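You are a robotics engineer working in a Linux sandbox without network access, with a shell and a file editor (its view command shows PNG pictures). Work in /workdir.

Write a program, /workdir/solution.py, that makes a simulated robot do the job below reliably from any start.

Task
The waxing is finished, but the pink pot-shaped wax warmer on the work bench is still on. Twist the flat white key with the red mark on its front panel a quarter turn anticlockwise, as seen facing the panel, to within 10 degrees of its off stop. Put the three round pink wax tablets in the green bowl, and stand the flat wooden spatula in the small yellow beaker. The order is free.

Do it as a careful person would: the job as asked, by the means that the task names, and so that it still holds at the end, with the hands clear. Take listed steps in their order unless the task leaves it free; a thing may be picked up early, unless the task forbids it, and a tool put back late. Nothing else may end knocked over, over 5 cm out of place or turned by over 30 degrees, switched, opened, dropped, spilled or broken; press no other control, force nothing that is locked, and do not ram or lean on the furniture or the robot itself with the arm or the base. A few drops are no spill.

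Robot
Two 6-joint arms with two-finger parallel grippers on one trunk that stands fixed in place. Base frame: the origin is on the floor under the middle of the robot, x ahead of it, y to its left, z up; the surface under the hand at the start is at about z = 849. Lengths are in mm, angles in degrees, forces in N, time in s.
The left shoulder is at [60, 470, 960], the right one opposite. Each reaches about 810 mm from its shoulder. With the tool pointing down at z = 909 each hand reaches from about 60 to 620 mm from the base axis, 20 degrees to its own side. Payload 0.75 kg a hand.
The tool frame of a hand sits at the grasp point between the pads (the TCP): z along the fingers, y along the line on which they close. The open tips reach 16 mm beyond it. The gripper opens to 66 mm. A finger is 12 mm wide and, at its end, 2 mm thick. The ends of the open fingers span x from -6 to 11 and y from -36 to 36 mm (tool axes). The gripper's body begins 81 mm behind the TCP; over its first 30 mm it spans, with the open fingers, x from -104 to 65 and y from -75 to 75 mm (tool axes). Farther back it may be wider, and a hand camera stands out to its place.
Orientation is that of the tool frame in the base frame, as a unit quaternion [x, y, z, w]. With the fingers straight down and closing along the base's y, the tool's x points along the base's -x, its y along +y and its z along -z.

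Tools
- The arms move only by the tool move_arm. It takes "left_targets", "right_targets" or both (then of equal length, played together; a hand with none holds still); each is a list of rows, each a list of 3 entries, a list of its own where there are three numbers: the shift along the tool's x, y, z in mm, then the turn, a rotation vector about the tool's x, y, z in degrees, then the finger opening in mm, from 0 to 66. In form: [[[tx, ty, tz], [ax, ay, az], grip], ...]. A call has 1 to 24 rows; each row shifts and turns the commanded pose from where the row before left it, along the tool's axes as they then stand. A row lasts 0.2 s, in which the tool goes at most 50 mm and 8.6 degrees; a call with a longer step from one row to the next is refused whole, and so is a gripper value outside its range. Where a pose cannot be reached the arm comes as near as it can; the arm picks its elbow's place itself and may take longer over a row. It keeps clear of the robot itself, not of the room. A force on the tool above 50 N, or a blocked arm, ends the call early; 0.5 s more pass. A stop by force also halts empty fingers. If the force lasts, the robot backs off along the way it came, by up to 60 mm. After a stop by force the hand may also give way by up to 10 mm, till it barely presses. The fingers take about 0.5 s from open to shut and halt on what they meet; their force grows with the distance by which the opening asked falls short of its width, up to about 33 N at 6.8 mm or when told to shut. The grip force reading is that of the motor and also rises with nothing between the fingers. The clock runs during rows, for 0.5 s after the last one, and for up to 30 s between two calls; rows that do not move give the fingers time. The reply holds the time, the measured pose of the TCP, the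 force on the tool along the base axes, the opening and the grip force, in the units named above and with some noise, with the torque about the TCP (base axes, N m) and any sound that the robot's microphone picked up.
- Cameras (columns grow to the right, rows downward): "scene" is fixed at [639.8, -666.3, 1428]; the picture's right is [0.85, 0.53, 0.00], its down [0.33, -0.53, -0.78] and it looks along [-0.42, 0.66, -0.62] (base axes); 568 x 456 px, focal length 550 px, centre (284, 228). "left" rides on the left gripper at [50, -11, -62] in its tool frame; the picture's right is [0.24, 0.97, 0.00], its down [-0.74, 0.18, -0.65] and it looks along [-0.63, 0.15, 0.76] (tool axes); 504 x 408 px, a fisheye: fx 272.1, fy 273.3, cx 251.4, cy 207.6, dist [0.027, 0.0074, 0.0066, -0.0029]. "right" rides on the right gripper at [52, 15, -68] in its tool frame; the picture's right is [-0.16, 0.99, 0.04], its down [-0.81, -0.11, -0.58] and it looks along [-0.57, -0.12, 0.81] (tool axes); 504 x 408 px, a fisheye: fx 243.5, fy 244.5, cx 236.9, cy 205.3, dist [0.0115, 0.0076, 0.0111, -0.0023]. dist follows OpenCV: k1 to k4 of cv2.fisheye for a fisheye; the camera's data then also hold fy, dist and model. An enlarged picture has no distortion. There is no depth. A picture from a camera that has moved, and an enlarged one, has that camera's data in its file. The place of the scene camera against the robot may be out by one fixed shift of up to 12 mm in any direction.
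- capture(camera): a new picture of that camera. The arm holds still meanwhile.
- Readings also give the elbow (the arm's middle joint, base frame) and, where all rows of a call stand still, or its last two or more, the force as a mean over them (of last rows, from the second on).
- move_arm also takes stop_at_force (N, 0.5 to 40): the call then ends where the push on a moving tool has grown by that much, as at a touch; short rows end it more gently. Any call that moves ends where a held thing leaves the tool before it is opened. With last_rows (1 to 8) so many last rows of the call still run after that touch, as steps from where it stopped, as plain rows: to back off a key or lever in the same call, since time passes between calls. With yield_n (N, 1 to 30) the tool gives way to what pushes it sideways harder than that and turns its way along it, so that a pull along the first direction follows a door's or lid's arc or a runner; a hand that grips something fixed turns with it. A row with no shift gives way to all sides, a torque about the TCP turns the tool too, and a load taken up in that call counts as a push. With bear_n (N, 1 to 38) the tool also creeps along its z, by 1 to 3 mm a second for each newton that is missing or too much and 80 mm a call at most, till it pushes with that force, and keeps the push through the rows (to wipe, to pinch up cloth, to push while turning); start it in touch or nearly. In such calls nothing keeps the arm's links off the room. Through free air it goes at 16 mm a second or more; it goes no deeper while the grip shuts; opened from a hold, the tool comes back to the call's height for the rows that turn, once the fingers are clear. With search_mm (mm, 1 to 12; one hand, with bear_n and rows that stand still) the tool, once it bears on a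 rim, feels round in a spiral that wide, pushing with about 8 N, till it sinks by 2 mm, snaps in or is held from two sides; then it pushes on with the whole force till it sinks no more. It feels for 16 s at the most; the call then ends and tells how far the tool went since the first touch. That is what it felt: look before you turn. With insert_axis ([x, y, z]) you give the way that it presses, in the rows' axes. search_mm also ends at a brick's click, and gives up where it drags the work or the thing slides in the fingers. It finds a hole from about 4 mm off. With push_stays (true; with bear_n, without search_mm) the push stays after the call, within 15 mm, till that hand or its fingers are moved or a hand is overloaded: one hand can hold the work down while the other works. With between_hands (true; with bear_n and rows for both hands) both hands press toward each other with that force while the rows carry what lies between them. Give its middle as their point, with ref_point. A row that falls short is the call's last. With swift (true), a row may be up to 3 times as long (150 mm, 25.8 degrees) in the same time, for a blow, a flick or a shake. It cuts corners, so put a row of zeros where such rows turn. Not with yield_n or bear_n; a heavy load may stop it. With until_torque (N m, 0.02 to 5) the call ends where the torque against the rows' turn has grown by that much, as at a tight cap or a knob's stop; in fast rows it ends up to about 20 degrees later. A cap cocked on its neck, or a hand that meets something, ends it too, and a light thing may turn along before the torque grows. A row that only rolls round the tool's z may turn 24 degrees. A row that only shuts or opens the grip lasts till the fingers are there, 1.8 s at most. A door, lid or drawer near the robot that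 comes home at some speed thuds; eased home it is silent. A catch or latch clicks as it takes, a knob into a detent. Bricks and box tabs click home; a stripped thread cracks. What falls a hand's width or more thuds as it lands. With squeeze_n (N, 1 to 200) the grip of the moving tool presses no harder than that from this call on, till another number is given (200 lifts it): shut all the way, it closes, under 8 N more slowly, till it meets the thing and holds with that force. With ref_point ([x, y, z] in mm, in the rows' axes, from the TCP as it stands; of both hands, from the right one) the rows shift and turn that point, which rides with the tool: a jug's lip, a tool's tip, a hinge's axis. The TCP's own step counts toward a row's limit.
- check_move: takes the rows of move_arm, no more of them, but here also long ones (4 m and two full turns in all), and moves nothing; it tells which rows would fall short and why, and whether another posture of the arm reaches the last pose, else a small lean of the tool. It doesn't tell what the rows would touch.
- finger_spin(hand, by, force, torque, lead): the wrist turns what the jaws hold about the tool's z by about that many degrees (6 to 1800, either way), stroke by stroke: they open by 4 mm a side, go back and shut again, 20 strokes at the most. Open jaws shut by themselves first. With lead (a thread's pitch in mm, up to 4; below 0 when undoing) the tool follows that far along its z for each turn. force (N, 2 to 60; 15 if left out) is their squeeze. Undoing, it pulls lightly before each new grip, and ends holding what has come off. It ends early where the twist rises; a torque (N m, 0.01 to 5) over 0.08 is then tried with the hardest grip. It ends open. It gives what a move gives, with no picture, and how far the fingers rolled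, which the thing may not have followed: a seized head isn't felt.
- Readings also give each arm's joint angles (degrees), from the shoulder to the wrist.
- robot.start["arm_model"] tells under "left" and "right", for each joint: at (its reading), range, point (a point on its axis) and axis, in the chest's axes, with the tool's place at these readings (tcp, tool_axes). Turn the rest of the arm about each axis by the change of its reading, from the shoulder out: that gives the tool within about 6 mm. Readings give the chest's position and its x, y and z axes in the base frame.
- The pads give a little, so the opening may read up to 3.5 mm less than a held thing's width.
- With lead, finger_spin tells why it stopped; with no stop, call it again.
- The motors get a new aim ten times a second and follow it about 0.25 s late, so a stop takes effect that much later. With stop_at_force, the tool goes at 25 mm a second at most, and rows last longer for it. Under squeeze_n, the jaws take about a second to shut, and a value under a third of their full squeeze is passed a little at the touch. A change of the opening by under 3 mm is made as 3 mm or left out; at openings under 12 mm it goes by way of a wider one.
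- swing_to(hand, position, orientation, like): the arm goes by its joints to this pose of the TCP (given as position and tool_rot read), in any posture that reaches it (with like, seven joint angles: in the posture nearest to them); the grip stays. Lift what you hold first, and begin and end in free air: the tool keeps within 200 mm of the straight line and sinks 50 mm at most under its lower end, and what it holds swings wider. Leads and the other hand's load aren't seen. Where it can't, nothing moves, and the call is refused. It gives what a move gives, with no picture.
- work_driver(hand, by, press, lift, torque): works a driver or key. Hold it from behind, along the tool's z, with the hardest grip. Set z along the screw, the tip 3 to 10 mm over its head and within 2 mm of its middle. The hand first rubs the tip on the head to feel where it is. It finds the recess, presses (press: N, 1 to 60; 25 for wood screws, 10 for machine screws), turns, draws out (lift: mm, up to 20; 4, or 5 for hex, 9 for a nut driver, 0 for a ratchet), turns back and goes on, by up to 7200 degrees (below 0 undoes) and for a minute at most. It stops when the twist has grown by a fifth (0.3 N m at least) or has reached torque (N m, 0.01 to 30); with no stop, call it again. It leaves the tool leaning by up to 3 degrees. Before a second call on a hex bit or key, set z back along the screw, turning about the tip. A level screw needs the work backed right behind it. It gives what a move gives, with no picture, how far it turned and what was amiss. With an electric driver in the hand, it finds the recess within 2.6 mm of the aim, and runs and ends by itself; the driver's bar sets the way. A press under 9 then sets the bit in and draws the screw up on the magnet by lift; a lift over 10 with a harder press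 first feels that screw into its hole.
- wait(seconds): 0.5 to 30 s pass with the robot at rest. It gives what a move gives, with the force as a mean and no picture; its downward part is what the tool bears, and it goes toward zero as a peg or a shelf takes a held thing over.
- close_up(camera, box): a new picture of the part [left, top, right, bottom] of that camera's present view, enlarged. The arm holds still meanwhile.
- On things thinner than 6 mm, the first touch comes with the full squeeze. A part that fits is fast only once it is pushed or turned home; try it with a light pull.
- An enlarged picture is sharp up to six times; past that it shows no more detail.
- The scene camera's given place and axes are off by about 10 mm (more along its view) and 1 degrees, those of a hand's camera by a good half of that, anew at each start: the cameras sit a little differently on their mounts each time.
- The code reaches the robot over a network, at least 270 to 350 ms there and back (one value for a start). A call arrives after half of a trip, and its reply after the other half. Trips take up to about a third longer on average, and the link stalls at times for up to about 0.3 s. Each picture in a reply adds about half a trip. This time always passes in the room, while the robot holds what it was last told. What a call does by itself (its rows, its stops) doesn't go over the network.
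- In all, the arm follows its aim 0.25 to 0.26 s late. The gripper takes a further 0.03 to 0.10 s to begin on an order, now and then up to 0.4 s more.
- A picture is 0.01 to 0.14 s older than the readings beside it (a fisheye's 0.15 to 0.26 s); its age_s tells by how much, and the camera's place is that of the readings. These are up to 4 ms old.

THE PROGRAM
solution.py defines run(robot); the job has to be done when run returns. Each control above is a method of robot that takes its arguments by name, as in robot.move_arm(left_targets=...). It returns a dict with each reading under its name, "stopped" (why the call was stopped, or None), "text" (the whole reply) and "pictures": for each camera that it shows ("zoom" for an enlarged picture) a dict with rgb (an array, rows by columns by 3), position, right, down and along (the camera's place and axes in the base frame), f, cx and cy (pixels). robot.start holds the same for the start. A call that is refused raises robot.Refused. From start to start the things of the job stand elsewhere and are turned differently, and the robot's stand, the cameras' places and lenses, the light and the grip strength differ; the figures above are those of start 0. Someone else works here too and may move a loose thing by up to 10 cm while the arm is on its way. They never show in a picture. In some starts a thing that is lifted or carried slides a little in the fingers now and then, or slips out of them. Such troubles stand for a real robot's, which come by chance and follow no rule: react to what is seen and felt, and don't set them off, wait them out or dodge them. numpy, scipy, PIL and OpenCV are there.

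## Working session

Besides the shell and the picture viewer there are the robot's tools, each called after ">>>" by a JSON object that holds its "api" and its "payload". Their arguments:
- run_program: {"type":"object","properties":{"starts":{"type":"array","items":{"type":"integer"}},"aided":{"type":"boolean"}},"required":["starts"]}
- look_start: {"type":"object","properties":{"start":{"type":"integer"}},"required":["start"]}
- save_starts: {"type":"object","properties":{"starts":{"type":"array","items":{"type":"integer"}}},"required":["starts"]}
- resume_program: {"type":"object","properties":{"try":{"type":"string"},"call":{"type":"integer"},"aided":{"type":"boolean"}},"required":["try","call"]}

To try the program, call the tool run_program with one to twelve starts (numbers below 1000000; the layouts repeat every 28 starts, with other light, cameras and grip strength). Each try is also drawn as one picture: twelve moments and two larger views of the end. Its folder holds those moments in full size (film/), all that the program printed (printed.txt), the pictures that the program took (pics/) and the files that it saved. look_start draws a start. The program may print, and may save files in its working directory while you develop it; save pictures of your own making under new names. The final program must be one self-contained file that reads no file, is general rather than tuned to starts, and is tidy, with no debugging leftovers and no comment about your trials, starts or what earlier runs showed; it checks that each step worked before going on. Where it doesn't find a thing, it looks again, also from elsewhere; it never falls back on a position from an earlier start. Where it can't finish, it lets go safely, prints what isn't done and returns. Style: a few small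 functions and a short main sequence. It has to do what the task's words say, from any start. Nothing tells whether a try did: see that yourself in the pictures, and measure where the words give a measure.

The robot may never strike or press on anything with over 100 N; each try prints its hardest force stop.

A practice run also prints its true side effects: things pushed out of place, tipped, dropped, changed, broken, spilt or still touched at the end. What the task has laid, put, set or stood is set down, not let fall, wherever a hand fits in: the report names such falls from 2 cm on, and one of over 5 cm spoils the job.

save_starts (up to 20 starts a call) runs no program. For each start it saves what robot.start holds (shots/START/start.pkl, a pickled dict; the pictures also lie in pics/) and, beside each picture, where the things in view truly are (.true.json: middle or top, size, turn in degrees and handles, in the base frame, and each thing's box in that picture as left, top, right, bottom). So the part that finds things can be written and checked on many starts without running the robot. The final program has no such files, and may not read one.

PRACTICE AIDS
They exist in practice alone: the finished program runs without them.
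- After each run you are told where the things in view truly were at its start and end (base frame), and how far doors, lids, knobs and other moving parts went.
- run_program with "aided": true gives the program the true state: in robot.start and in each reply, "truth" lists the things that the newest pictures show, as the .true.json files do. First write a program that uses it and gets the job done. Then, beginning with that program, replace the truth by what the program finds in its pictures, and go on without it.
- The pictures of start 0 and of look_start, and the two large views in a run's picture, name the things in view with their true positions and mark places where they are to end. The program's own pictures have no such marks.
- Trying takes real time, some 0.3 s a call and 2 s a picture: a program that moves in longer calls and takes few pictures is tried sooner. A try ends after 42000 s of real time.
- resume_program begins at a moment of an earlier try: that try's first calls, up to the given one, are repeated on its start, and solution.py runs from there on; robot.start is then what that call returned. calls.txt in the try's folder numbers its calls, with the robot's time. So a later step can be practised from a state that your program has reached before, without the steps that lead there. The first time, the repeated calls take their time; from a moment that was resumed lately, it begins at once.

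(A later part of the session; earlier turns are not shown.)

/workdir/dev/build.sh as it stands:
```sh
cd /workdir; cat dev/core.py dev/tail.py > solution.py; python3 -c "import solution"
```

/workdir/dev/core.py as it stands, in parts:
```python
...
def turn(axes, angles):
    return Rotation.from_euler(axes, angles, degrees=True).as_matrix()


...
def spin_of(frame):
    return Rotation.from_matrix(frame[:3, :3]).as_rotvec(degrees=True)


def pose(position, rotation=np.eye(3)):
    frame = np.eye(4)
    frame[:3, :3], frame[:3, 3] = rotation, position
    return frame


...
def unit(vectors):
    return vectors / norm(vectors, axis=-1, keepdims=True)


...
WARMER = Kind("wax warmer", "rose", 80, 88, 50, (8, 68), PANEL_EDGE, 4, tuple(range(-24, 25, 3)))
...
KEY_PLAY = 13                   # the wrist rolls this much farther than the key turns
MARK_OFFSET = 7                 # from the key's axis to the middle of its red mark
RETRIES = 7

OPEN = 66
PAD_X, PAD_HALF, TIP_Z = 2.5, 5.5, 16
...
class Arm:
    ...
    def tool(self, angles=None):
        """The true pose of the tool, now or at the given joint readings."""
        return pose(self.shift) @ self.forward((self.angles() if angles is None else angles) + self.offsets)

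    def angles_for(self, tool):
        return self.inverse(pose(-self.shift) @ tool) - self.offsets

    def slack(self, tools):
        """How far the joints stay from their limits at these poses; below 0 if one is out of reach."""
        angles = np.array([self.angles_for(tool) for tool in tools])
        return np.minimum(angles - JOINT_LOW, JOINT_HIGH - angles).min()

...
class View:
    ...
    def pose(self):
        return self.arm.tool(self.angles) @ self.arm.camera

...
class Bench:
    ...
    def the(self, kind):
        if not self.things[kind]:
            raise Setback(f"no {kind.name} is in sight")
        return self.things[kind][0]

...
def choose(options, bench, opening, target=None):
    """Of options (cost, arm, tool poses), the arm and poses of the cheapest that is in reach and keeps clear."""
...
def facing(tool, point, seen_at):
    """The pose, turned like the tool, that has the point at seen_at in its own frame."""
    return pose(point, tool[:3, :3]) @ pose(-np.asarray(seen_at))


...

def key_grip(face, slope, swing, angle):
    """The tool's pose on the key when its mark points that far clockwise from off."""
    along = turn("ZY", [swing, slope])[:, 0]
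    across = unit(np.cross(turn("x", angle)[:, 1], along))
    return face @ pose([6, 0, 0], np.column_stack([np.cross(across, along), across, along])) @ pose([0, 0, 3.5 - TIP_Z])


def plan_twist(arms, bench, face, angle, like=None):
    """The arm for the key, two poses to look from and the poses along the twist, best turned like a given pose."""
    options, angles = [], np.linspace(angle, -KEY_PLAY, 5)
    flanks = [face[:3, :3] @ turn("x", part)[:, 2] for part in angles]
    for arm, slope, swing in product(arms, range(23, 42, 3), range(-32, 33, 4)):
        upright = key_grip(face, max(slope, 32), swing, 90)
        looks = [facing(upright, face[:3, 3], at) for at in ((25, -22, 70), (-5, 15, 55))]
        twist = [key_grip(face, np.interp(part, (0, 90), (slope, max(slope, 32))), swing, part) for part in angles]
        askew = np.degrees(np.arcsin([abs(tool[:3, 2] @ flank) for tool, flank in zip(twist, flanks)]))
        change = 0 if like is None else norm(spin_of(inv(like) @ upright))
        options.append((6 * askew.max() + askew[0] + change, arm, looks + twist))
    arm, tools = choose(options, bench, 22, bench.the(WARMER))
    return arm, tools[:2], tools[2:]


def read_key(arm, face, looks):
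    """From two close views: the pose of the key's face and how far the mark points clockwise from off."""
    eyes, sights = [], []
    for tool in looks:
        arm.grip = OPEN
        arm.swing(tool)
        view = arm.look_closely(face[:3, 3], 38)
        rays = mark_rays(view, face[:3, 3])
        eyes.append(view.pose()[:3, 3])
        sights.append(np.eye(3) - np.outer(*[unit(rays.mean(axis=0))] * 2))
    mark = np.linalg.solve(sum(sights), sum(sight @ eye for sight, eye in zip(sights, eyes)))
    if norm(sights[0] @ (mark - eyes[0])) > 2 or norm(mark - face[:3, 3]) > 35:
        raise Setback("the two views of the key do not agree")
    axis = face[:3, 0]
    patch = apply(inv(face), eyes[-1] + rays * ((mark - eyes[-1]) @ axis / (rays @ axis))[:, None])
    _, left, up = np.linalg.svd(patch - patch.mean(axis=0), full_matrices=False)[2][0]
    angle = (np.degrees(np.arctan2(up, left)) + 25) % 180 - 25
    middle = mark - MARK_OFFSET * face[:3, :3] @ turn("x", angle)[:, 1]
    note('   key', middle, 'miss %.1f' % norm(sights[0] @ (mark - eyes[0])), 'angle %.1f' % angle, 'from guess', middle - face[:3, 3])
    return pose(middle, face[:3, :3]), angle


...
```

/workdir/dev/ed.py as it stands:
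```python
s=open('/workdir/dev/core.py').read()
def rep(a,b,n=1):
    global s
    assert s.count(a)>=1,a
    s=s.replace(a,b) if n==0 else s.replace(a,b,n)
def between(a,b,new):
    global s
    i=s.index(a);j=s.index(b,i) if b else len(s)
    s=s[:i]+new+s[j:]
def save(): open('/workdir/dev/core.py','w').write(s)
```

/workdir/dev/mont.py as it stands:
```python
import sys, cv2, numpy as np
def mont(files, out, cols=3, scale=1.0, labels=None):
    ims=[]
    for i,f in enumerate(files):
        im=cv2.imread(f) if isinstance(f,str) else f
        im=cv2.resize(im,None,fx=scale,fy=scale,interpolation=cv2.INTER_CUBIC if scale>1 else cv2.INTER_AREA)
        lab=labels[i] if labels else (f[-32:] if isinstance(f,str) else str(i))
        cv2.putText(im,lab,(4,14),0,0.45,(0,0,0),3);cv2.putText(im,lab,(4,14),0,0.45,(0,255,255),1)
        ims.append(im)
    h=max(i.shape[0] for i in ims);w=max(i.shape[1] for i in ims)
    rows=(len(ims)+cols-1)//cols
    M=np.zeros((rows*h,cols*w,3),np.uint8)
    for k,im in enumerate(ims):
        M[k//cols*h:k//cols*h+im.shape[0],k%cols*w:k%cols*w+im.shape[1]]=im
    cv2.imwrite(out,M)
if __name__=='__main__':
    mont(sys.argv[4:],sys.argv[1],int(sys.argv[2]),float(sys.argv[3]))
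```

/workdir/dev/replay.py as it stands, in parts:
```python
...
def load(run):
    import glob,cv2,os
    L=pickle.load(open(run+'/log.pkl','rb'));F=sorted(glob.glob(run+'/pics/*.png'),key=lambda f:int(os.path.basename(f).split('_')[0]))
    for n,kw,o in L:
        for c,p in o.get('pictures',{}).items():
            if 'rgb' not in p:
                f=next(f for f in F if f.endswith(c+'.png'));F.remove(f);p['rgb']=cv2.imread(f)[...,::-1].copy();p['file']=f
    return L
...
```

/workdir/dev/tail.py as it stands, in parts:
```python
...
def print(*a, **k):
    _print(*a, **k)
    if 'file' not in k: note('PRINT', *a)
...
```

```bash
cd /workdir && python3 -c "
import pickle
s=pickle.load(open('shots/10/start.pkl','rb'))
print(s['arm_model']['left'])
"; cat dev/jl.py; for r in 006_start0 008_start5 008_start10; do echo $r; sed -n '/switch_off/,/stand_spatula/p' runs/$r/notes.txt | cut -c1-180|head -20; done
```

```text
{'at': [38.72, 0.04, 0.01, 83.89, 0.1, 96.72, 38.6], 'range': [[-175.0, 175.0], [-104.0, 70.0], [0.0, 0.0], [2.0, 178.0], [-175.0, 175.0], [-105.0, 126.0], [-175.0, 175.0]], 'point': [[60.0, 470.0, -48.0], [60.0, 470.0, 0.0], [60.0, 470.0, 0.0], [106.6, 432.6, 300.0], [261.8, 308.2, 321.1], [339.4, 246.0, 331.6], [338.3, 246.6, 226.9]], 'axis': [[0.0, 0.0, -1.0], [0.6255, 0.7802, 0.0], [0.0, 0.0, 0.0], [0.6255, 0.7802, 0.0], [-0.7758, 0.622, -0.1056], [0.6257, 0.7801, -0.0018], [0.01, -0.0058, 0.9999]], 'slides': [False, False, False, False, False, False, False], 'tcp': [337.5, 247.2, 131.9], 'tool_axes': [[-1.0, 0.0015, 0.0093], [0.0016, 1.0, 0.0058], [-0.0092, 0.0058, -0.9999]]}
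import pickle,types,sys
sys.path.insert(0,'dev')
from core0 import *
np.set_printoptions(precision=2,suppress=True,linewidth=200,formatter={'float':'{:6.2f}'.format})
L=pickle.load(open(sys.argv[1]+'/log.pkl','rb'))
h=sys.argv[2]
a=Arm(types.SimpleNamespace(start=L[0][2]),h)
C=a.tool();q0=a.joints();c0=q0
for i,(n,kw,o) in enumerate(L):
    if h+'_targets' in kw and n=='move_arm':
        for r in kw[h+'_targets']: C=C@pose(r[0],spin(r[1]))
        a.reading=o;q=a.joints();c=a.inverse(C)
        if int(sys.argv[3])<=i<=int(sys.argv[4]): print(i,'%2d'%len(kw[h+'_targets']),'dc',c-c0,'dq',q-q0,'lag',c-q)
        q0=q;c0=c
006_start0
[133] switch_off
[133]    choose (82, 'right', 'slack 0 gap 14', array([ 51.7,  52.5,  63.6, -66.9,  32.3,   4.2]), array([ 79.6,  19.5, -57.4]))
[137]    mark 1.28 17.7
[140]    mark 1.40 18.4
[140]    key [551.  -26.  900.4] miss 0.1 angle 90.0 from guess [ 4.9  5.2 -0.1]
[140]    choose (66, 'right', 'slack 5 gap 6', array([ 53.9,  56.3,  59.7, -75.1,  39.3,  11.3]), array([ 85.8,  11.7, -50. ]))
[141]    near [-16.1  -0.4 -52.4] [-1.3 -1.   1. ] [-8.7, -15.1, 2.5]
[142]    near [ -0.6   2.5 -22.8] [-0.  -0.2  0. ] [-10.0, -14.1, 2.5]
[143]    near [ -0.3  -0.4 -11.1] [ 0.1 -0.2 -0.1] [-9.9, -14.6, 3.2]
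[144]    near [-1.  -0.9 -5.9] [ 0.2 -0.1  0.1] [-11.9, -14.5, 2.3]
[145]    near [ 1.3 -0.1  0.9] [ 0.2 -0.1  0.1] [-12.5, -13.7, 3.2]
[148]    width 9.0
[149]    roll [2.3 0.  2.9] [ 0.2  0.4 78.9] [-8.5, -11.3, 4.4] 0.27 9.0 [82.7]
[150]    roll [ 2.9 -0.6  3.3] [-0.   0.5 69. ] [-4.5, -8.8, 2.6] 0.19 8.7 [74.4]
[151]    roll [ 3.  -0.8  3.7] [-0.   0.5 59.4] [-6.8, -9.5, 3.2] 0.18 8.7 [66.4]
[152]    roll [ 4.  -1.   4.4] [-0.   0.5 50.8] [-6.1, -10.4, 3.8] 0.29 9.3 [58.8]
[153]    roll [ 4.8 -0.8  4.3] [ 0.1  0.7 40.7] [-7.7, -11.2, 4.1] 0.27 10.2 [50.0]
[154]    roll [ 5.1 -1.1  4.5] [ 0.1  0.7 32. ] [-2.6, -5.4, 3.7] 0.47 10.8 [42.2]
[155]    roll [ 4.9 -1.3  4.5] [-0.1  0.7 21.9] [-4.0, -5.9, 3.7] 0.24 11.8 [32.8]
[156]    roll [ 4.7 -1.9  4.7] [-0.1  0.7 11.8] [-6.8, -10.0, 4.7] 0.31 12.1 [22.6]
008_start5
[163] switch_off
[163]    choose 86 right slack 22 gap 14 [ 44.8  57.2  53.7 -57.5  39.1 -23.2] [ 81.4   9.3 -57.4]
[169]    mark 0.94 27.3
[172]    mark 0.84 21.4
[172]    key [603.3 -66.  898.9] miss 0.2 angle 90.2 from guess [ 3.4 -0.2  1.8]
[172]    choose 87 right slack 22 gap 12 [ 45.2  57.3  56.5 -69.3  37.7 -12.6] [ 86.    9.8 -50. ]
[177]    near [ 0.4  0.6 -0.5] [-0.1  0.1  0.1] [-13.8, -13.2, 2.7]
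[178]    width 8.9 22.8
[179]   !! move_arm {'heard': 'click'}
[179]    roll [ 1.6 -0.1  1.6] [-0.1  0.3  0.8] [2.4, 4.5, 3.4] 0.23 14.4
[184]   TRUE wax warmer dial (619.0, -72.0, 897.0) None None 0.0
[184]   TRUE wax warmer (714.0, -56.0, 905.0) -80.0 0 None
[184]    mark 0.89 26.2
[187]    mark 0.81 23.8
[187]    key [607.9 -67.2 897.4] miss 0.0 angle -0.6 from guess [ 4.7 -1.2 -1.5]
[187] stand_spatula
008_start10
[139] switch_off
[139]    choose 118 left slack 3 gap 13 [ -35.3   53.6   61.1   44.7   15.2 -156.3] [ 75.5 -31.7 -57.4]
[143]    mark 1.03 23.6
[146]    mark 0.83 19.7
[146]    key [647.7  99.2 893. ] miss 0.1 angle 90.0 from guess [ 7.2 -9.1 -0.5]
[146]    choose 170 left slack 1 gap 5 [ -29.4   55.4   64.6 -112.3   12.5    3.9] [ 68.7 -59.2 -42.3]
[147]   !! move_arm {'left hand out of reach, approached as far as the arm can': "row 3 (row 3: the arm can't take that pose from this posture; short by 5.0 mm and 5.0 degrees)"}
[148]   !! move_arm {'left hand out of reach, approached as far as the arm can': "row 1 (row 1: the arm can't take that pose from this posture; short by 5.0 mm and 3.0 degrees)"}
[149]   !! move_arm {'left hand out of reach, approached as far as the arm can': "row 1 (row 1: the arm can't take that pose from this posture; short by 4.0 mm and 2.0 degrees)"}
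[150]   !! move_arm {'left hand out of reach, approached as far as the arm can': "row 1 (row 1: the arm can't take that pose from this posture; short by 3.0 mm and 1.0 degrees)"}
[151]   !! move_arm {'left hand out of reach, approached as far as the arm can': 'row 2 (row 2: joint 4, 6 at its end (1 is at the shoulder); short by 3.0 mm and 2.0 degrees)'}
[151]    near [  4.2 -20.2 -37.7] [-7.2  5.8 -5.4] [-11.2, 4.8, 9.1]
[154] PRINT Setback: the fingers have missed the key
[154] draw_back
[155] look_round
[156]   !! move_arm {'left hand out of reach, approached as far as the arm can': 'row 4 (row 4: joint 4, 6 at its end (1 is at the shoulder); short by 22.0 mm and 4.0 degrees)'}
[159]   !! move_arm {'left hand out of reach, approached as far as the arm can': 'row 3 (row 3: joint 4, 6 at its end (1 is at the shoulder); short by 6.0 mm and 3.0 degrees)'}
[165]   !! move_arm {'left hand out of reach, approached as far as the arm can': 'row 5 (row 5: joint 4, 6 at its end (1 is at the shoulder); short by 16.0 mm and 4.0 degrees)'}
[168]   !! move_arm {'left hand out of reach, approached as far as the arm can': 'row 3 (row 3: joint 4, 6 at its end (1 is at the shoulder); short by 18.0 mm and 4.0 degrees)'}
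[181]    find wax warmer 0.50 [679.8  98.4 849.5] -8.6
```

```bash
cd /workdir/dev && cat > e3.py <<'EOF'
from ed import *
rep('''        angles = np.array([self.angles_for(tool) for tool in tools])
        return np.minimum''','''        angles = np.unwrap([self.angles_for(tool) for tool in tools], axis=0, period=360)
        return np.minimum''')
between('def key_grip','def read_key','''def key_grip(face, slope, swing, angle):
    """The tool's pose on the key when its mark points that far clockwise from off; the camera is opposite the mark."""
    along = turn("ZY", [swing, slope])[:, 0]
    across = unit(np.cross(turn("x", angle)[:, 1], along))
    return face @ pose([7, 0, 0], np.column_stack([np.cross(across, along), across, along])) @ pose([0, 0, 4 - TIP_Z])


def plan_twist(arms, bench, face, angle, like=None):
    """The arm for the key, two poses to look from and the poses along the twist, best turned like a given pose."""
    options, angles = [], np.linspace(angle, -KEY_PLAY, 5)
    flanks = turn("x", angles[:, None])[:, :, 2] @ face[:3, :3].T
    for roll, first, last, swing in product(KEY_VIEWS, (32, 37, 43), (23, 27, 32), range(-32, 33, 4)):
        upright = key_grip(face, first, swing, 90 + roll)
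        looks = [facing(upright, face[:3, 3], seen_at) for seen_at in KEY_VIEWS[roll]]
        twist = [key_grip(face, np.interp(part, (0, 90), (last, first)), swing, part + roll) for part in angles]
        askew = np.degrees(np.arcsin([abs(tool[:3, 2] @ flank) for tool, flank in zip(twist, flanks)]))
        change = 0 if like is None else norm(spin_of(inv(like) @ upright))
        options += [(6 * askew.max() + askew[0] + first - last + change, arm, looks + twist) for arm in arms]
    arm, tools = choose(options, bench, 22, bench.the(WARMER))
    return arm, tools[:2], tools[2:]


''')
rep('''RETRIES = 7
''','''# Where the key lies in the tool frame for the two close views, with the camera under the hand (0) or over it (180).
KEY_VIEWS = {0: ((25, -22, 70), (-5, 15, 55)), 180: ((50, -28, 70), (40, 25, 60))}
RETRIES = 7
''')
save()
EOF
python3 e3.py && sh build.sh && cd .. && time python3 dev/t4.py
```

```text
0 key[550. -26.] yaw 2 r166 s19g17 slope 23 swing 0[ 53.  59.  49. -57.  48.  82.][ 55.  60.  57. -83.  48.   5.]
1 key[607.  57.] yaw 5 l177 s15g20 slope 23 swing -8[-46.  64.  37.  41.  49. 117.][-48.  62.  53.  83.  42. -28.]
2 key[610.  60.] yaw 5 l177 s15g20 slope 23 swing -8[-45.  64.  36.  41.  50. 119.][-48.  61.  53.  82.  42. -27.]
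3 key[580. -29.] yaw -5 r176 s8g18 slope 23 swing -0[ 52.  69.  31. -52.  59.  77.][ 54.  68.  41. -75.  56.  -4.]
4 none
5 key[601. -71.] yaw 5 r161 s20g19 slope 23 swing -4[ 46.  59.  49. -55.  44.  77.][ 48.  59.  58. -85.  43.   2.]
6 key[521.  37.] yaw 1 l170 s25g20 slope 23 swing -4[-54.  53.  56.  49.  49. 103.][-57.  54.  67.  86.  49. -36.]
7 key[563. -19.] yaw -4 r169 s12g16 slope 23 swing 0[ 54.  67.  39. -62.  55.  88.][ 56.  67.  44. -76.  55.  -1.]
8 key[566.  -5.] yaw -3 r177 s4g19 slope 23 swing -0[ 54.  71.  27. -52.  59.  76.][ 56.  70.  38. -74.  56.  -5.]
9 key[532.  41.] yaw 2 l170 s23g20 slope 23 swing -4[-53.  55.  54.  49.  49. 103.][-56.  56.  65.  86.  49. -35.]
10 key[645. 100.] yaw -6 l176 s17g19 slope 23 swing 0[-39.  62.  41.  36.  41. 128.][-41.  59.  58.  91.  31. -28.]
11 key[571. -16.] yaw 4 r172 s13g17 slope 23 swing -4[ 52.  66.  37. -53.  52.  76.][ 54.  65.  47. -78.  50.  -4.]
12 key[591.  -7.] yaw 6 r171 s11g19 slope 23 swing -0[ 50.  68.  32. -48.  48.  67.][ 52.  66.  45. -78.  42.  -6.]
13 none
14 key[548.  50.] yaw 2 l172 s24g18 slope 23 swing -4[-51.  55.  53.  47.  48. 106.][-54.  55.  65.  86.  47. -34.]
15 key[516. -31.] yaw 1 r160 s21g19 slope 23 swing -4[ 57.  56.  54. -58.  54.  89.][ 59.  58.  61. -80.  56.   6.]
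16 key[590.  11.] yaw 6 r184 s5g16 slope 23 swing -0[ 51.  73.  21. -46.  52.  63.][ 53.  70.  37. -74.  44. -11.]
17 none
18 key[574. -43.] yaw -6 r178 s13g15 slope 23 swing 0[ 52.  65.  39. -55.  56.  82.][ 54.  66.  47. -77.  55.   1.]
19 key[551. -22.] yaw 0 r166 s18g18 slope 23 swing -0[ 54.  61.  44. -55.  53.  81.][ 56.  61.  53. -79.  52.   1.]
20 key[585.  10.] yaw -3 l179 s13g20 slope 23 swing -8[-49.  66.  35.  38.  46. 124.][-51.  63.  53.  86.  36. -28.]
21 key[596.  43.] yaw 5 l177 s15g20 slope 23 swing -8[-47.  64.  36.  41.  51. 117.][-50.  62.  53.  82.  43. -27.]
22 key[545.   3.] yaw -1 r170 s12g19 slope 23 swing 0[ 56.  67.  35. -53.  57.  79.][ 58.  67.  44. -76.  55.  -2.]
23 none
24 none
25 key[557. -62.] yaw -2 r164 s20g17 slope 23 swing -4[ 52.  58.  50. -57.  54.  86.][ 54.  59.  57. -79.  55.   3.]
26 key[608. -66.] yaw -6 r168 s13g21 slope 23 swing 0[ 48.  66.  36. -53.  54.  78.][ 50.  66.  46. -77.  51.  -2.]
27 key[599.  51.] yaw -4 l172 s18g20 slope 23 swing -4[-45.  61.  42.  40.  44. 121.][-48.  59.  59.  88.  36. -29.]
real	0m5.111s
user	0m4.964s
sys	0m0.349s
```

>>> {"api": "run_program", "payload": {"starts": [10,26,13,1], "aided": true}}

```text
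start 10: the program ran to its end; ended at 858 s after 421 calls; force stops 0; side effects: none; picture: runs/010_start10/film.png
truly, at the start (base frame, mm): wax warmer dial middle [658.0, 98.0, 894.0], turned to 90.0 degrees (shut 0.0, open 180.0); wax tablet middle [485.0, 184.0, 856.0], turned -148.0 degrees; mask bowl middle [404.0, 316.0, 878.0], turned 165.0 degrees; wax tablet middle [404.0, 178.0, 856.0], turned -131.0 degrees; wax tablet middle [497.0, 61.0, 856.0], turned -176.0 degrees; wooden spatula middle [374.0, 7.0, 851.0], turned -164.0 degrees; rinse beaker top [447.0, -108.0, 854.0], turned 148.0 degrees; rinse beaker middle [447.0, -108.0, 892.0], turned 148.0 degrees; lid middle [587.0, -118.0, 918.0], turned -68.0 degrees; bath salt jar middle [587.0, -118.0, 886.0], turned -68.0 degrees; comb middle [638.0, 370.0, 852.0], turned -92.0 degrees; uv steriliser start button middle [721.0, 251.0, 939.0], slid to -0.0 (shut 0.0, open 2.0); face steamer switch middle [655.0, -90.0, 884.0], turned to -12.0 degrees (shut -12.0, open 12.0); toothbrush middle [681.0, 359.0, 857.0], turned -96.0 degrees
truly, at the end (base frame, mm): wax warmer dial middle [670.0, 79.0, 894.0], turned to 0.0 degrees (shut 0.0, open 180.0); wax tablet middle [406.0, 314.0, 860.0], turned -138.0 degrees; mask bowl middle [404.0, 316.0, 878.0], turned 165.0 degrees; wax tablet middle [444.0, 226.0, 856.0], turned -134.0 degrees; wax tablet middle [423.0, 306.0, 873.0], turned -158.0 degrees; wooden spatula middle [461.0, -118.0, 918.0], turned -34.0 degrees; rinse beaker top [447.0, -108.0, 854.0], turned 148.0 degrees; heated roller middle [549.0, -478.0, 879.0], turned -97.0 degrees; heated roller middle [543.0, -528.0, 879.0], turned -97.0 degrees; heated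 roller middle [537.0, -578.0, 879.0], turned -97.0 degrees; nail tip holder middle [574.0, -310.0, 862.0], turned -79.0 degrees; rinse beaker middle [447.0, -108.0, 892.0], turned 148.0 degrees
truly, parts that move: wax warmer dial turns from 0 (shut) to 180 (open) degrees: 90 at the start, -0 to 90 on the way, 0 at the end; uv steriliser start button slides from 0 (shut) to 2 (open) mm: -0 at the start, -0 to -0 on the way, -0 at the end; face steamer switch turns from -12 (shut) to 12 (open) degrees: -12 at the start, -12 to -12 on the way, -12 at the end; roller set switch turns from -12 (shut) to 12 (open) degrees: -12 at the start, -12 to -12 on the way, -12 at the end; nail lamp start button slides from 0 (shut) to 2 (open) mm: -0 at the start, -0 to -0 on the way, -0 at the end; uv steriliser lid turns from 0 (shut) to 105 (open) degrees: -0 at the start, -0 to -0 on the way, -0 at the end; ultrasonic cleaner start button slides from 0 (shut) to 2 (open) mm: -0 at the start, -0 to -0 on the way, -0 at the end
Setback: the wax tablet is not where it was seen
Setback: the wax tablet is not where it was seen
Setback: the wax tablet is not where it was seen
Setback: there is no way to get the hand there
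Setback: there is no way to get the hand there
Setback: there is no way to get the hand there
Setback: there is no way to get the hand there
Setback: the wax tablet is not where it was seen
Not done: put the wax tablets in the bowl.

start 26: the program ran to its end; ended at 738 s after 381 calls; force stops 0; side effects: none; picture: runs/010_start26/film.png
truly, at the start (base frame, mm): wax warmer dial middle [621.0, -67.0, 889.0], turned to 90.0 degrees (shut 0.0, open 180.0); wax tablet middle [464.0, 47.0, 852.0], turned -114.0 degrees; mask bowl middle [506.0, 215.0, 873.0], turned 159.0 degrees; wax tablet middle [463.0, -76.0, 852.0], turned 159.0 degrees; wax tablet middle [529.0, -101.0, 852.0], turned -129.0 degrees; wooden spatula middle [348.0, -158.0, 847.0], turned 37.0 degrees; rinse beaker top [469.0, -267.0, 849.0], turned -69.0 degrees; rinse beaker middle [469.0, -267.0, 888.0], turned -69.0 degrees; lid middle [563.0, -327.0, 914.0], turned -96.0 degrees; bath salt jar middle [563.0, -327.0, 882.0], turned -96.0 degrees; face steamer switch middle [619.0, -255.0, 880.0], turned to -12.0 degrees (shut -12.0, open 12.0); steamer mask middle [700.0, -272.0, 1009.0], turned -96.0 degrees; nail tip holder middle [541.0, -473.0, 857.0], turned -92.0 degrees; face steamer middle [692.0, -271.0, 905.0], turned -96.0 degrees; nail lamp start button middle [648.0, -468.0, 939.0], slid to -0.0 (shut 0.0, open 2.0); comb middle [604.0, 198.0, 847.0], turned -95.0 degrees
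truly, at the end (base frame, mm): wax warmer dial middle [629.0, -67.0, 889.0], turned to 0.0 degrees (shut 0.0, open 180.0); wax tablet middle [495.0, 224.0, 856.0], turned -98.0 degrees; mask bowl middle [491.0, 224.0, 873.0], turned 158.0 degrees; wax tablet middle [509.0, 214.0, 868.0], turned -176.0 degrees; wax tablet middle [474.0, 235.0, 864.0], turned -114.0 degrees; wooden spatula middle [481.0, -281.0, 914.0], turned -50.0 degrees; rinse beaker top [469.0, -267.0, 849.0], turned -69.0 degrees; rinse beaker middle [469.0, -267.0, 888.0], turned -69.0 degrees; lid middle [563.0, -327.0, 914.0], turned -96.0 degrees; nail tip holder middle [541.0, -473.0, 857.0], turned -92.0 degrees; bath salt jar middle [563.0, -327.0, 882.0], turned -96.0 degrees; heated roller middle [517.0, -644.0, 874.0], turned -96.0 degrees; nail lamp start button middle [648.0, -468.0, 939.0], slid to -0.0 (shut 0.0, open 2.0)
truly, parts that move: wax warmer dial turns from 0 (shut) to 180 (open) degrees: 90 at the start, -0 to 90 on the way, 0 at the end; face steamer switch turns from -12 (shut) to 12 (open) degrees: -12 at the start, -12 to -12 on the way, -12 at the end; nail lamp start button slides from 0 (shut) to 2 (open) mm: -0 at the start, -0 to -0 on the way, -0 at the end; ultrasonic cleaner start button slides from 0 (shut) to 2 (open) mm: -0 at the start, -0 to -0 on the way, -0 at the end; uv steriliser start button slides from 0 (shut) to 2 (open) mm: -0 at the start, -0 to -0 on the way, -0 at the end; uv steriliser lid turns from 0 (shut) to 105 (open) degrees: -0 at the start, -0 to -0 on the way, -0 at the end; ultrasonic cleaner lid turns from 0 (shut) to 105 (open) degrees: -0 at the start, -0 to -0 on the way, -0 at the end
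Setback: there is no way to get the hand there
Setback: there is no way to get the hand there
Setback: there is no way to get the hand there

start 13: the program ran to its end; ended at 448 s after 239 calls; force stops 0; side effects: none; picture: runs/010_start13/film.png
truly, at the start (base frame, mm): 
truly, at the end (base frame, mm): wax warmer dial middle [571.0, -55.0, 893.0], turned to 0.0 degrees (shut 0.0, open 180.0); wax tablet middle [295.0, 183.0, 860.0], turned 128.0 degrees; mask bowl middle [293.0, 185.0, 877.0], turned 68.0 degrees; wax tablet middle [279.0, 199.0, 869.0], turned 21.0 degrees; wax tablet middle [306.0, 167.0, 872.0], turned -3.0 degrees; wooden spatula middle [342.0, -251.0, 918.0], turned -40.0 degrees; rinse beaker top [329.0, -239.0, 853.0], turned 19.0 degrees; rinse beaker middle [329.0, -239.0, 892.0], turned 19.0 degrees; lid middle [510.0, -290.0, 918.0], turned -123.0 degrees; nail tip holder middle [499.0, -438.0, 861.0], turned -56.0 degrees; bath salt jar middle [510.0, -290.0, 886.0], turned -123.0 degrees; scaled tap aerator middle [544.0, 419.0, 856.0], turned -92.0 degrees; silver bracelet middle [546.0, 489.0, 854.0], turned -92.0 degrees; ultrasonic cleaner start button middle [594.0, 382.0, 907.0], slid to -0.0 (shut 0.0, open 2.0); mouth guard middle [548.0, 359.0, 855.0], turned -92.0 degrees; nail lamp start button middle [625.0, -454.0, 943.0], slid to -0.0 (shut 0.0, open 2.0)
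truly, parts that move: wax warmer dial turns from 0 (shut) to 180 (open) degrees: 90 at the start, -0 to 90.3 on the way, 0 at the end; ultrasonic cleaner start button slides from 0 (shut) to 2 (open) mm: -0 at the start, -0 to -0 on the way, -0 at the end; face steamer switch turns from -12 (shut) to 12 (open) degrees: -12 at the start, -12 to -12 on the way, -12 at the end; nail lamp start button slides from 0 (shut) to 2 (open) mm: -0 at the start, -0 to -0 on the way, -0 at the end; uv steriliser start button slides from 0 (shut) to 2 (open) mm: -0 at the start, -0 to -0 on the way, -0 at the end

start 1: the program ran to its end; ended at 476 s after 259 calls; force stops 0; side effects: none; picture: runs/010_start1/film.png
truly, at the start (base frame, mm): wax warmer dial middle [620.0, 58.0, 891.0], turned to 90.0 degrees (shut 0.0, open 180.0); wax tablet middle [494.0, 118.0, 853.0], turned 110.0 degrees; mask bowl middle [393.0, 306.0, 875.0], turned -92.0 degrees; wax tablet middle [407.0, 93.0, 853.0], turned -157.0 degrees; wax tablet middle [507.0, 18.0, 853.0], turned -11.0 degrees; wooden spatula middle [385.0, -9.0, 848.0], turned -105.0 degrees; rinse beaker top [476.0, -294.0, 851.0], turned 91.0 degrees; rinse beaker middle [476.0, -294.0, 889.0], turned 91.0 degrees; lid middle [587.0, -190.0, 915.0], turned -89.0 degrees; bath salt jar middle [587.0, -190.0, 883.0], turned -89.0 degrees; comb middle [550.0, 293.0, 849.0], turned -86.0 degrees; face steamer switch middle [658.0, -126.0, 881.0], turned to -12.0 degrees (shut -12.0, open 12.0); uv steriliser start button middle [648.0, 222.0, 936.0], slid to -0.0 (shut 0.0, open 2.0)
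truly, at the end (base frame, mm): wax warmer dial middle [632.0, 51.0, 891.0], turned to 1.5 degrees (shut 0.0, open 180.0); wax tablet middle [394.0, 304.0, 866.0], turned 121.0 degrees; mask bowl middle [376.0, 313.0, 875.0], turned -92.0 degrees; wax tablet middle [372.0, 313.0, 857.0], turned -107.0 degrees; wax tablet middle [354.0, 322.0, 869.0], turned 18.0 degrees; wooden spatula middle [488.0, -307.0, 915.0], turned -47.0 degrees; rinse beaker top [476.0, -294.0, 851.0], turned 91.0 degrees; rinse beaker middle [476.0, -294.0, 889.0], turned 91.0 degrees; scaled tap aerator middle [540.0, 528.0, 853.0], turned -84.0 degrees; mouth guard middle [552.0, 468.0, 853.0], turned -84.0 degrees; ultrasonic cleaner start button middle [594.0, 498.0, 905.0], slid to -0.0 (shut 0.0, open 2.0); silver bracelet middle [533.0, 597.0, 852.0], turned -84.0 degrees; comb middle [550.0, 293.0, 849.0], turned -86.0 degrees; toothbrush middle [588.0, 317.0, 854.0], turned -86.0 degrees; lid middle [587.0, -190.0, 915.0], turned -89.0 degrees; nail tip holder middle [626.0, -342.0, 858.0], turned -51.0 degrees
truly, parts that move: wax warmer dial turns from 0 (shut) to 180 (open) degrees: 90 at the start, 1.5 to 90 on the way, 1.5 at the end; face steamer switch turns from -12 (shut) to 12 (open) degrees: -12 at the start, -12 to -12 on the way, -12 at the end; uv steriliser start button slides from 0 (shut) to 2 (open) mm: -0 at the start, -0 to -0 on the way, -0 at the end; ultrasonic cleaner start button slides from 0 (shut) to 2 (open) mm: -0 at the start, -0 to -0 on the way, -0 at the end; ultrasonic cleaner lid turns from 0 (shut) to 105 (open) degrees: -0 at the start, -0 to -0 on the way, -0 at the end; uv steriliser lid turns from 0 (shut) to 105 (open) degrees: -0 at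 the start, -0 to -0 on the way, -0 at the end; nail lamp start button slides from 0 (shut) to 2 (open) mm: -0 at the start, -0 to -0 on the way, -0 at the end
Setback: the key is still 153 degrees from off
```

```bash
cd /workdir && grep -v "find b\|touch\|find spat\|find wax warm" runs/010_start10/notes.txt | cut -c1-170 | sed -n '1,95p'
```

```text
[0] first_look
[52] level 850.5691987174355 [ 0.5  0.2  0.  -1.5 -0.6 -0.5  0.3 -0.6  0.5 -1.5  0.9  4.2] [  0.7  -0.3   0.7  -2.2  -1.8  -1.6  -0.3   0.6  -0.5   2.   -1.  -15. ]
[52]    find wax tablet 0.83 [403.4 175.7 850.6] 0.0
[52]    find wax tablet 0.82 [483.4 182.4 850.6] 0.0
[52]    find wax tablet 0.74 [494.5  59.9 850.6] 0.0
[52]    find wax tablet 0.48 [ 542.  -471.4  850.6] 0.0
[52]    find wax tablet 0.34 [680.5  62.7 850.6] 0.0
[52] stow_tablets
[52]    choose 2 left slack 42 gap 22 [-41.1  37.4  79.4   1.5  63.6  15.4] [   0.   -0. -100.]
[52]    choose 2 left slack 42 gap 22 [-41.1  37.4  79.4   1.5  63.6  15.4] [   0.   -0. -100.]
[55]    find wax tablet 1.00 [403.9 179.  850.6] 0.0
[55]    choose 2 left slack 42 gap 22 [-40.8  37.1  79.9   1.5  63.4  15.4] [   0.   -0. -100.]
[57]    lower [35] [ 2.8 -3.9  4.5] [1.1, -1.7, 6.2]
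[59]   TRUE wax tablet (444.0, 226.0, 856.0) -134.0 0 None
[59]    find wax tablet 0.00 [407.9 173.  850.6] 0.0
[59] PRINT Setback: the wax tablet is not where it was seen
[59] draw_back
[60] look_round
[86]    find wax tablet 0.88 [444.5 224.9 850.6] 0.0
[86]    find wax tablet 0.77 [494.5  59.5 850.6] 0.0
[86]    find wax tablet 0.80 [483.9 183.3 850.6] 0.0
[86]    find wax tablet 0.56 [ 542.3 -473.   850.6] 0.0
[86]    find wax tablet 0.49 [ 537.2 -522.3  850.6] 0.0
[86] stow_tablets
[86]    choose 38 left slack 41 gap 10 [-33.   38.1  78.3   1.5  64.   15.4] [   0.   -0. -100.]
[86]    choose 38 left slack 41 gap 10 [-33.   38.1  78.3   1.5  64.   15.4] [   0.   -0. -100.]
[89]    find wax tablet 1.00 [444.7 226.4 850.6] 0.0
[89]    choose 35 left slack 25 gap 16 [ -35.    41.    73.6    7.2   71.8 -138.9] [ -3.   13.6 -99. ]
[92]    lower [35] [-1.   0.4  1.2] [2.8, -0.6, 6.0]
[94]    find wax tablet 0.02 [446.2 225.2 850.6] 0.0
[94] PRINT Setback: the wax tablet is not where it was seen
[94] draw_back
[95] look_round
[122]    find wax tablet 0.91 [445.  224.8 850.6] 0.0
[122]    find wax tablet 0.85 [484.2 183.5 850.6] 0.0
[122]    find wax tablet 0.78 [494.8  59.8 850.6] 0.0
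[122]    find wax tablet 0.55 [ 542.4 -473.2  850.6] 0.0
[122]    find wax tablet 0.49 [ 536.9 -522.3  850.6] 0.0
[122] stow_tablets
[122]    choose 38 left slack 41 gap 10 [-33.   38.2  78.1   1.5  64.1  15.4] [   0.   -0. -100.]
[122]    choose 38 left slack 41 gap 10 [-33.   38.2  78.1   1.5  64.1  15.4] [   0.   -0. -100.]
[125]    find wax tablet 1.00 [444.9 226.3 850.6] 0.0
[125]    choose 35 left slack 25 gap 16 [ -35.1   41.1   73.5    7.2   71.8 -138.9] [ -3.   13.6 -99. ]
[128]    lower [35] [-0.6 -0.2 -0.3] [-2.1, 2.8, 2.7]
[130]    find wax tablet 0.01 [448.9 230.3 850.6] 0.0
[130] PRINT Setback: the wax tablet is not where it was seen
[130] draw_back
[131] look_round
[158]    find wax tablet 0.91 [444.6 225.  850.6] 0.0
[158]    find wax tablet 0.86 [483.9 183.4 850.6] 0.0
[158]    find wax tablet 0.80 [494.5  59.8 850.6] 0.0
[158]    find wax tablet 0.54 [ 542.1 -473.3  850.6] 0.0
[158]    find wax tablet 0.51 [ 536.8 -522.2  850.6] 0.0
[158] stow_tablets
[158]    choose 0 left slack 31 gap 33 [-34.5  48.4  60.1   1.5  71.9   0.5] [   0.   -0. -100.]
[158]    choose 0 left slack 31 gap 33 [-34.5  48.4  60.1   1.5  71.9   0.5] [   0.   -0. -100.]
[161]    find wax tablet 1.00 [484.1 184.1 850.6] 0.0
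[161]    choose 0 left slack 31 gap 29 [-34.4  48.4  60.2   1.5  71.8   0.5] [   0.   -0. -100.]
[163]    lower [35] [ 3.3 -2.2  3.7] [3.6, -2.4, 5.1]
[165]    find wax tablet 1.00 [483.7 184.  850.6] 0.0
[165]    choose 0 left slack 31 gap 29 [-34.5  48.3  60.3   1.5  71.8   0.5] [   0.   -0. -100.]
[169]    lower [20, 10, 4, 1] [-0.  -0.6  0.8] [ 0.2 -0.6 -0.9] [-0.5 -0.3 -0.2] [-0.6 -0.4  0.4] [1.3, -1.8, 6.4]
[172]    width 37.4 12.8
[173]    lifted 37.4 12.7
[173]    choose 0 left slack 34 gap 29 [-25.   25.1  97.3   1.5  58.    0.6] [   0.   -0. -100.]
[176]   TRUE wax tablet (381.0, 257.0, 950.0) -139.0 1 None inhand [ 0.   0.9 -1.3] tilt 1
[181]    lower [70, 35, 15, 5, 0] [-0.6 -1.7  2.2] [ 0.7 -0.4  2.3] [ 0.7 -0.3 -0.7] [-0.3  1.   0.1] [ 0.1 -0.2  1.1] [3.8, 0.3, 6.3]
[183]   TRUE wax tablet (406.0, 314.0, 868.0) -138.0 0 None inhand [-1.   0.8 -1.5] tilt 0
[183]    inside 20 0
[189]   TRUE wax tablet (406.0, 314.0, 860.0) -138.0 0 None
[189]    filling bowl 686 0
[189]    choose 12 left slack 16 gap 21 [-43.8  62.7  33.8   1.5  75.9   0.5] [ 10.1  -9.6 -99. ]
[189]    choose 12 left slack 16 gap 21 [-43.8  62.7  33.8   1.5  75.9   0.5] [ 10.1  -9.6 -99. ]
[192]    find wax tablet 1.00 [495.3  62.1 850.6] 0.0
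[192]    choose 11 left slack 17 gap 23 [-43.6  62.4  34.5   1.5  75.6   0.5] [ 10.2  -9.5 -99. ]
[194]    lower [35] [-0.7 -2.5  2.6] [5.6, -6.5, 5.6]
[196]    find wax tablet 1.00 [495.4  61.2 850.6] 0.0
[196]    choose 4 left slack 16 gap 22 [-43.6  62.6  34.    1.5  75.8   0.5] [ 10.2  -9.5 -99. ]
[200]    lower [20, 10, 4, 1] [1.3 0.2 5.6] [ 1.3  1.4 -1.4] [ 0.1  1.2 -3.7] [-0.2  0.8 -0.7] [-4.5, 4.9, -0.1]
[203]    width 37.4 13.0
[204]    lifted 37.4 12.7
[204]    choose 0 left slack 34 gap 26 [-24.6  22.1  99.2   1.5  51.1   0.6] [ 12.7  -5.7 -99. ]
[207]   TRUE wax tablet (381.0, 260.0, 948.0) -158.0 7 None inhand [-1.2  0.7  0.2] tilt 6
[212]    lower [70, 35, 15, 5, 0] [ 0.9 -0.4 -0.2] [-0.7  2.   4.9] [2.1 0.7 0.9] [-0.5 -0.5 -0.2] [-0.4 -0.5 -0.1] [1.9, -1.1, 6.9]
[214]   TRUE wax tablet (423.0, 306.0, 879.0) -158.0 0 None inhand [-0.8  0.7 -0.4] tilt 0
[214]    inside 18 0
[220]   TRUE wax tablet (423.0, 306.0, 873.0) -158.0 3 None
[220]    filling bowl 1290 0
[220]    choose X
[221]    choose X
[221] PRINT Setback: there is no way to get the hand there
[221] draw_back
[221] look_round
[247]    find wax tablet 0.91 [444.7 224.8 850.6] 0.0
[247]    find wax tablet 0.64 [409.  312.1 850.6] 0.0
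```

```bash
cd /workdir && for r in 010_start10 010_start26 010_start13 010_start1; do echo $r; sed -n '/switch_off/,/stand_spatula/p' runs/$r/notes.txt | grep -v find | cut -c1-160; done; grep -B6 PRINT runs/010_start26/notes.txt | cut -c1-160
```

```text
010_start10
[334] switch_off
[334]    choose 179 left slack 14 gap 19 [-40.1  56.4  63.9 100.7  27.3 -33.9] [ 90.4 -17.3 -39.1]
[340]    mark 1.10 34.0
[343]    mark 1.10 22.5
[343]    key [648.   97.5 892.9] miss 0.1 angle 90.0 from guess [ 7.6 -8.5 -1.7]
[343]    choose 181 left slack 14 gap 18 [-40.3  58.6  59.8  96.9  27.2 -29.8] [ 90.4 -17.3 -39.1]
[348]    near [ -1.1  -2.3 -37.8] [  0.1   1.7 -22.3] [  0.9  -0.2 -11.4] [-0.3  0.6 -5.1] [ 1.9  1.6 -3.1]
[349]    width 8.8 15.4
[351]   !! move_arm {'heard': 'click'}
[351]    roll [-3.2  3.8  0.5] [-0.2 -0.7  1.9] 12.3
[352]   TRUE wax warmer dial (665.0, 93.0, 897.0) None None -0.0
[352]   TRUE wax warmer (759.0, 113.0, 904.0) -78.0 1 None
[358]   TRUE wax warmer dial (666.0, 94.0, 894.0) None None 0.0
[358]    mark 1.03 31.0
[361]    mark 0.81 16.1
[361]    key [655.3 104.  888.1] miss 0.1 angle 152.0 from guess [ 7.4  6.5 -4.8]
[361]    choose 516 left slack 4 gap 17 [-28.   57.2  57.4 -56.7  15.9 -53.3] [ 62.2 -57.7 -53. ]
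[367]    near [ -1.2  -2.4 -36.7] [  3.2  -0.1 -23.8] [ -0.3   1.6 -11.4] [-0.7  1.6 -5.6] [-1.4  3.2 -1.2]
[368]    width 0.0 16.8
[368]    roll [-0.2 -0.5  1.8] [ -4.4   6.5 168.1] 0.0
[369]   TRUE wax warmer dial (671.0, 85.0, 894.0) None None 0.0
[369]   TRUE wax warmer (764.0, 106.0, 902.0) -77.0 0 None
[374]   TRUE wax warmer dial (670.0, 79.0, 894.0) None None 0.0
[374]   TRUE wax warmer (766.0, 91.0, 902.0) -83.0 0 None
[374]    mark 0.97 12.2
[377]    mark 1.02 13.0
[377]    key [656.4  76.8 891.8] miss 0.1 angle -3.7 from guess [  1.1 -27.2   3.7]
[377] stand_spatula
010_start26
[315] switch_off
[315]    choose 167 right slack 16 gap 19 [ 48.5  63.4  50.9 -76.3  50.2  -2.5] [ 91.7  -8.5 -39.1]
[321]    mark 1.21 22.7
[324]    mark 1.11 22.5
[324]    key [606.2 -65.2 889.5] miss 0.0 angle 90.2 from guess [6.4 4.6 0.5]
[324]    choose 169 right slack 14 gap 19 [ 48.3  65.1  47.4 -74.8  50.4  -4.8] [ 91.7  -8.5 -39.1]
[329]    near [ -2.2  -0.6 -36.3] [  0.3   1.2 -22.4] [  0.4  -2.9 -11.8] [-1.  -0.1 -4.4] [ 0.3  0.9 -0.2]
[330]    width 8.6 18.1
[332]   !! move_arm {'heard': 'click'}
[332]    roll [ 1.7 -6.5  3.6] [ 0.4 -0.   2.8] 12.7
[333]   TRUE wax warmer dial (630.0, -69.0, 895.0) None None -0.0
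[333]   TRUE wax warmer (726.0, -64.0, 901.0) -87.0 2 None
[339]   TRUE wax warmer dial (629.0, -67.0, 889.0) None None 0.0
[339]   TRUE wax warmer (725.0, -65.0, 898.0) -89.0 0 None
[339]    mark 1.15 21.8
[342]    mark 1.06 22.7
[342]    key [613.5 -65.  888.6] miss 0.0 angle -1.2 from guess [ 7.3  0.2 -1. ]
[342] stand_spatula
010_start13
[171] switch_off
[171]    choose 163 right slack 22 gap 18 [ 53.7  57.4  61.5 -79.   54.1  10.5] [ 91.7  -7.8 -39.1]
[177]    mark 1.04 24.5
[180]   TRUE wax tablet (279.0, 199.0, 869.0) 21.0 36 None
[180]   TRUE wax tablet (306.0, 167.0, 872.0) -3.0 8 None
[180]    mark 0.74 24.1
[180]    key [552.9 -57.  892.9] miss 0.1 angle 90.3 from guess [ 4.8  4.2 -0.4]
[180]    choose 164 right slack 20 gap 17 [ 53.6  58.6  59.2 -78.3  54.1   9.1] [ 91.7  -7.8 -39.1]
[185]    near [ -1.8  -1.8 -37.1] [  1.6  -1.1 -21.8] [ -1.8   0.2 -12.7] [-0.6  1.3 -5.8] [2.4 1.  0.6]
[186]    width 9.1 21.2
[187]   !! move_arm {'heard': 'click'}
[188]    roll [-0.  -0.8  4.9] [0.3 0.3 1.9] 13.0
[189]   TRUE wax warmer dial (571.0, -55.0, 893.0) None None -0.0
[189]   TRUE wax warmer (664.0, -32.0, 902.0) -76.0 0 None
[195]    mark 1.06 22.4
[198]    mark 0.94 24.0
[198]    key [558.8 -57.2 892.2] miss 0.0 angle -3.1 from guess [ 5.9 -0.2 -0.7]
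[198] stand_spatula
010_start1
[142] switch_off
[142]    choose 176 left slack 16 gap 20 [-47.3  61.1  55.5  83.6  41.1 -30.6] [ 91.7  -7.6 -39.1]
[147]    mark 1.10 40.3
[150]    mark 1.11 32.4
[150]    key [607.6  51.4 895. ] miss 0.2 angle 90.1 from guess [ 4.6 -2.3  1.8]
[150]    choose 176 left slack 15 gap 22 [-47.1  61.9  53.5  82.3  41.1 -28.7] [ 91.7  -7.6 -39.1]
[155]    near [  0.6  -0.4 -37.3] [  0.4   0.7 -20.5] [ -0.4   0.1 -11. ] [-0.2 -1.  -5.6] [ 0.5 -2.  -1.2]
[156]    width 20.8 17.4
[157]   !! move_arm {'stopped': 'stopped in row 6 (left hand): the held thing left the tool; the commanded pose is now the measured one', 'stopped in row 6 (lef
[157]    roll [-3.2  4.  -0.6] [15.4 -9.1 84.8] 9.0
[158]   TRUE wax warmer dial (623.0, 56.0, 891.0) None None 74.5
[158]   TRUE wax warmer (719.0, 66.0, 899.0) -84.0 0 None
[163]   TRUE wax warmer dial (623.0, 48.0, 891.0) None None 74.5
[163]   TRUE wax warmer (718.0, 64.0, 899.0) -81.0 0 None
[163]    mark 1.11 34.0
[166]    mark 1.08 25.5
[166]    key [610.2  41.1 894.7] miss 0.2 angle 75.2 from guess [  2.7 -10.3  -0.3]
[166]    choose 176 left slack 13 gap 23 [-47.6  64.   49.4  79.7  41.8 -25.7] [ 91.7  -7.6 -39.1]
[171]    near [  1.4  -0.1 -39.9] [ -1.7  -1.7 -21.6] [ -0.    1.9 -10.7] [-0.5 -1.5 -5.5] [ 1.4  1.8 -1.3]
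[172]    width 8.8 29.9
[174]    roll [-6.6  7.2  0.8] [-0.4 -1.4  1.4] 12.5
[175]   TRUE wax warmer dial (633.0, 44.0, 897.0) None None 1.6
[175]   TRUE wax warmer (715.0, 94.0, 902.0) -59.0 2 None
[176]   !! move_arm {'heard': 'click'}
[181]   TRUE wax warmer dial (632.0, 51.0, 891.0) None None 1.5
[181]   TRUE wax warmer (718.0, 95.0, 899.0) -63.0 0 None
[181]    mark 1.09 39.1
[184]    mark 0.91 19.6
[184]    key [616.8  53.  890.6] miss 0.1 angle 153.0 from guess [ 6.6 12.  -4.1]
[184] PRINT Setback: the key is still 153 degrees from off
[184] draw_back
[185] look_round
[212] switch_off
[212]    choose 174 right slack 1 gap 18 [ 49.9  73.6  30.5 -65.7  26.1 -25.3] [ 85.5  34.2 -39.1]
[217]    mark 1.10 27.9
[220]    mark 0.88 24.4
[220]    key [620.9  37.9 893.6] miss 0.1 angle 0.8 from guess [ 7.7 -5.6  0.4]
[220] stand_spatula
[125]    touch 6 -0.1 [-4.5, -5.7, 12.1]
[126]    width 37.7 14.6
[127]    lifted 37.4 14.4
[127]    choose 374 right slack 13 gap 22 [ 37.6  65.5  29.1   5.3  77.6 -18.3] [  8.3  11.2 -99. ]
[131]    lower [20, 6, 0] [-0.3 -0.4 -3. ] [-1.3 -0.6  4.1] [1.6 1.9 5.8] [3.4, 3.3, 5.4]
[136]    choose X
[136] PRINT Setback: there is no way to get the hand there
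--
[174]    touch 6 -0.4 [10.3, 6.8, 16.8]
[175]    width 37.4 15.3
[176]    lifted 37.4 14.8
[176]    choose 356 right slack 13 gap 38 [ 40.5  66.2  28.9   7.   69.3 -17.3] [ 16.   22.5 -96.1]
[180]    lower [20, 6, 0] [1.6 0.8 3.9] [-1.5  0.  -6. ] [-1.6 -0.1 -0. ] [-14.8, -13.0, -0.9]
[185]    choose X
[185] PRINT Setback: there is no way to get the hand there
--
[224]    touch 9 -2.5 [14.0, 11.3, 17.9]
[225]    width 37.4 15.4
[226]    lifted 37.4 14.7
[226]    choose 354 right slack 14 gap 36 [41.8 65.2 30.9  3.3 68.  -3.7] [ 20.1  18.8 -96.1]
[230]    lower [20, 6, 0] [-0.4  0.1  1.7] [-0.8  0.  -0.2] [-0.8 -0.1  0.3] [-24.6, -21.4, -0.3]
[235]    choose X
[235] PRINT Setback: there is no way to get the hand there
```

```bash
cd /workdir && cat > dev/pk.py <<'EOF'
"""python3 dev/pk.py out cols scale RUN:call,call ..."""
import sys;sys.path.insert(0,'/workdir/dev')
from replay import *
from mont import *
import cv2
ims=[]
for a in sys.argv[4:]:
    r,c=a.split(':');L=load('/workdir/runs/'+r)
    for i in map(int,c.split(',')):
        im=list(L[i][2]['pictures'].values())[0]['rgb'][...,::-1].copy();cv2.putText(im,'%s %d'%(r,i),(4,16),0,.55,(0,255,255),1);ims.append(im)
mont(ims,sys.argv[1],int(sys.argv[2]),float(sys.argv[3]))
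EOF
python3 dev/pk.py view/k.png 4 0.75 010_start10:94,340,343,358,361,352 010_start1:147,150,158,181,184,175
```

```text
(no output)
```

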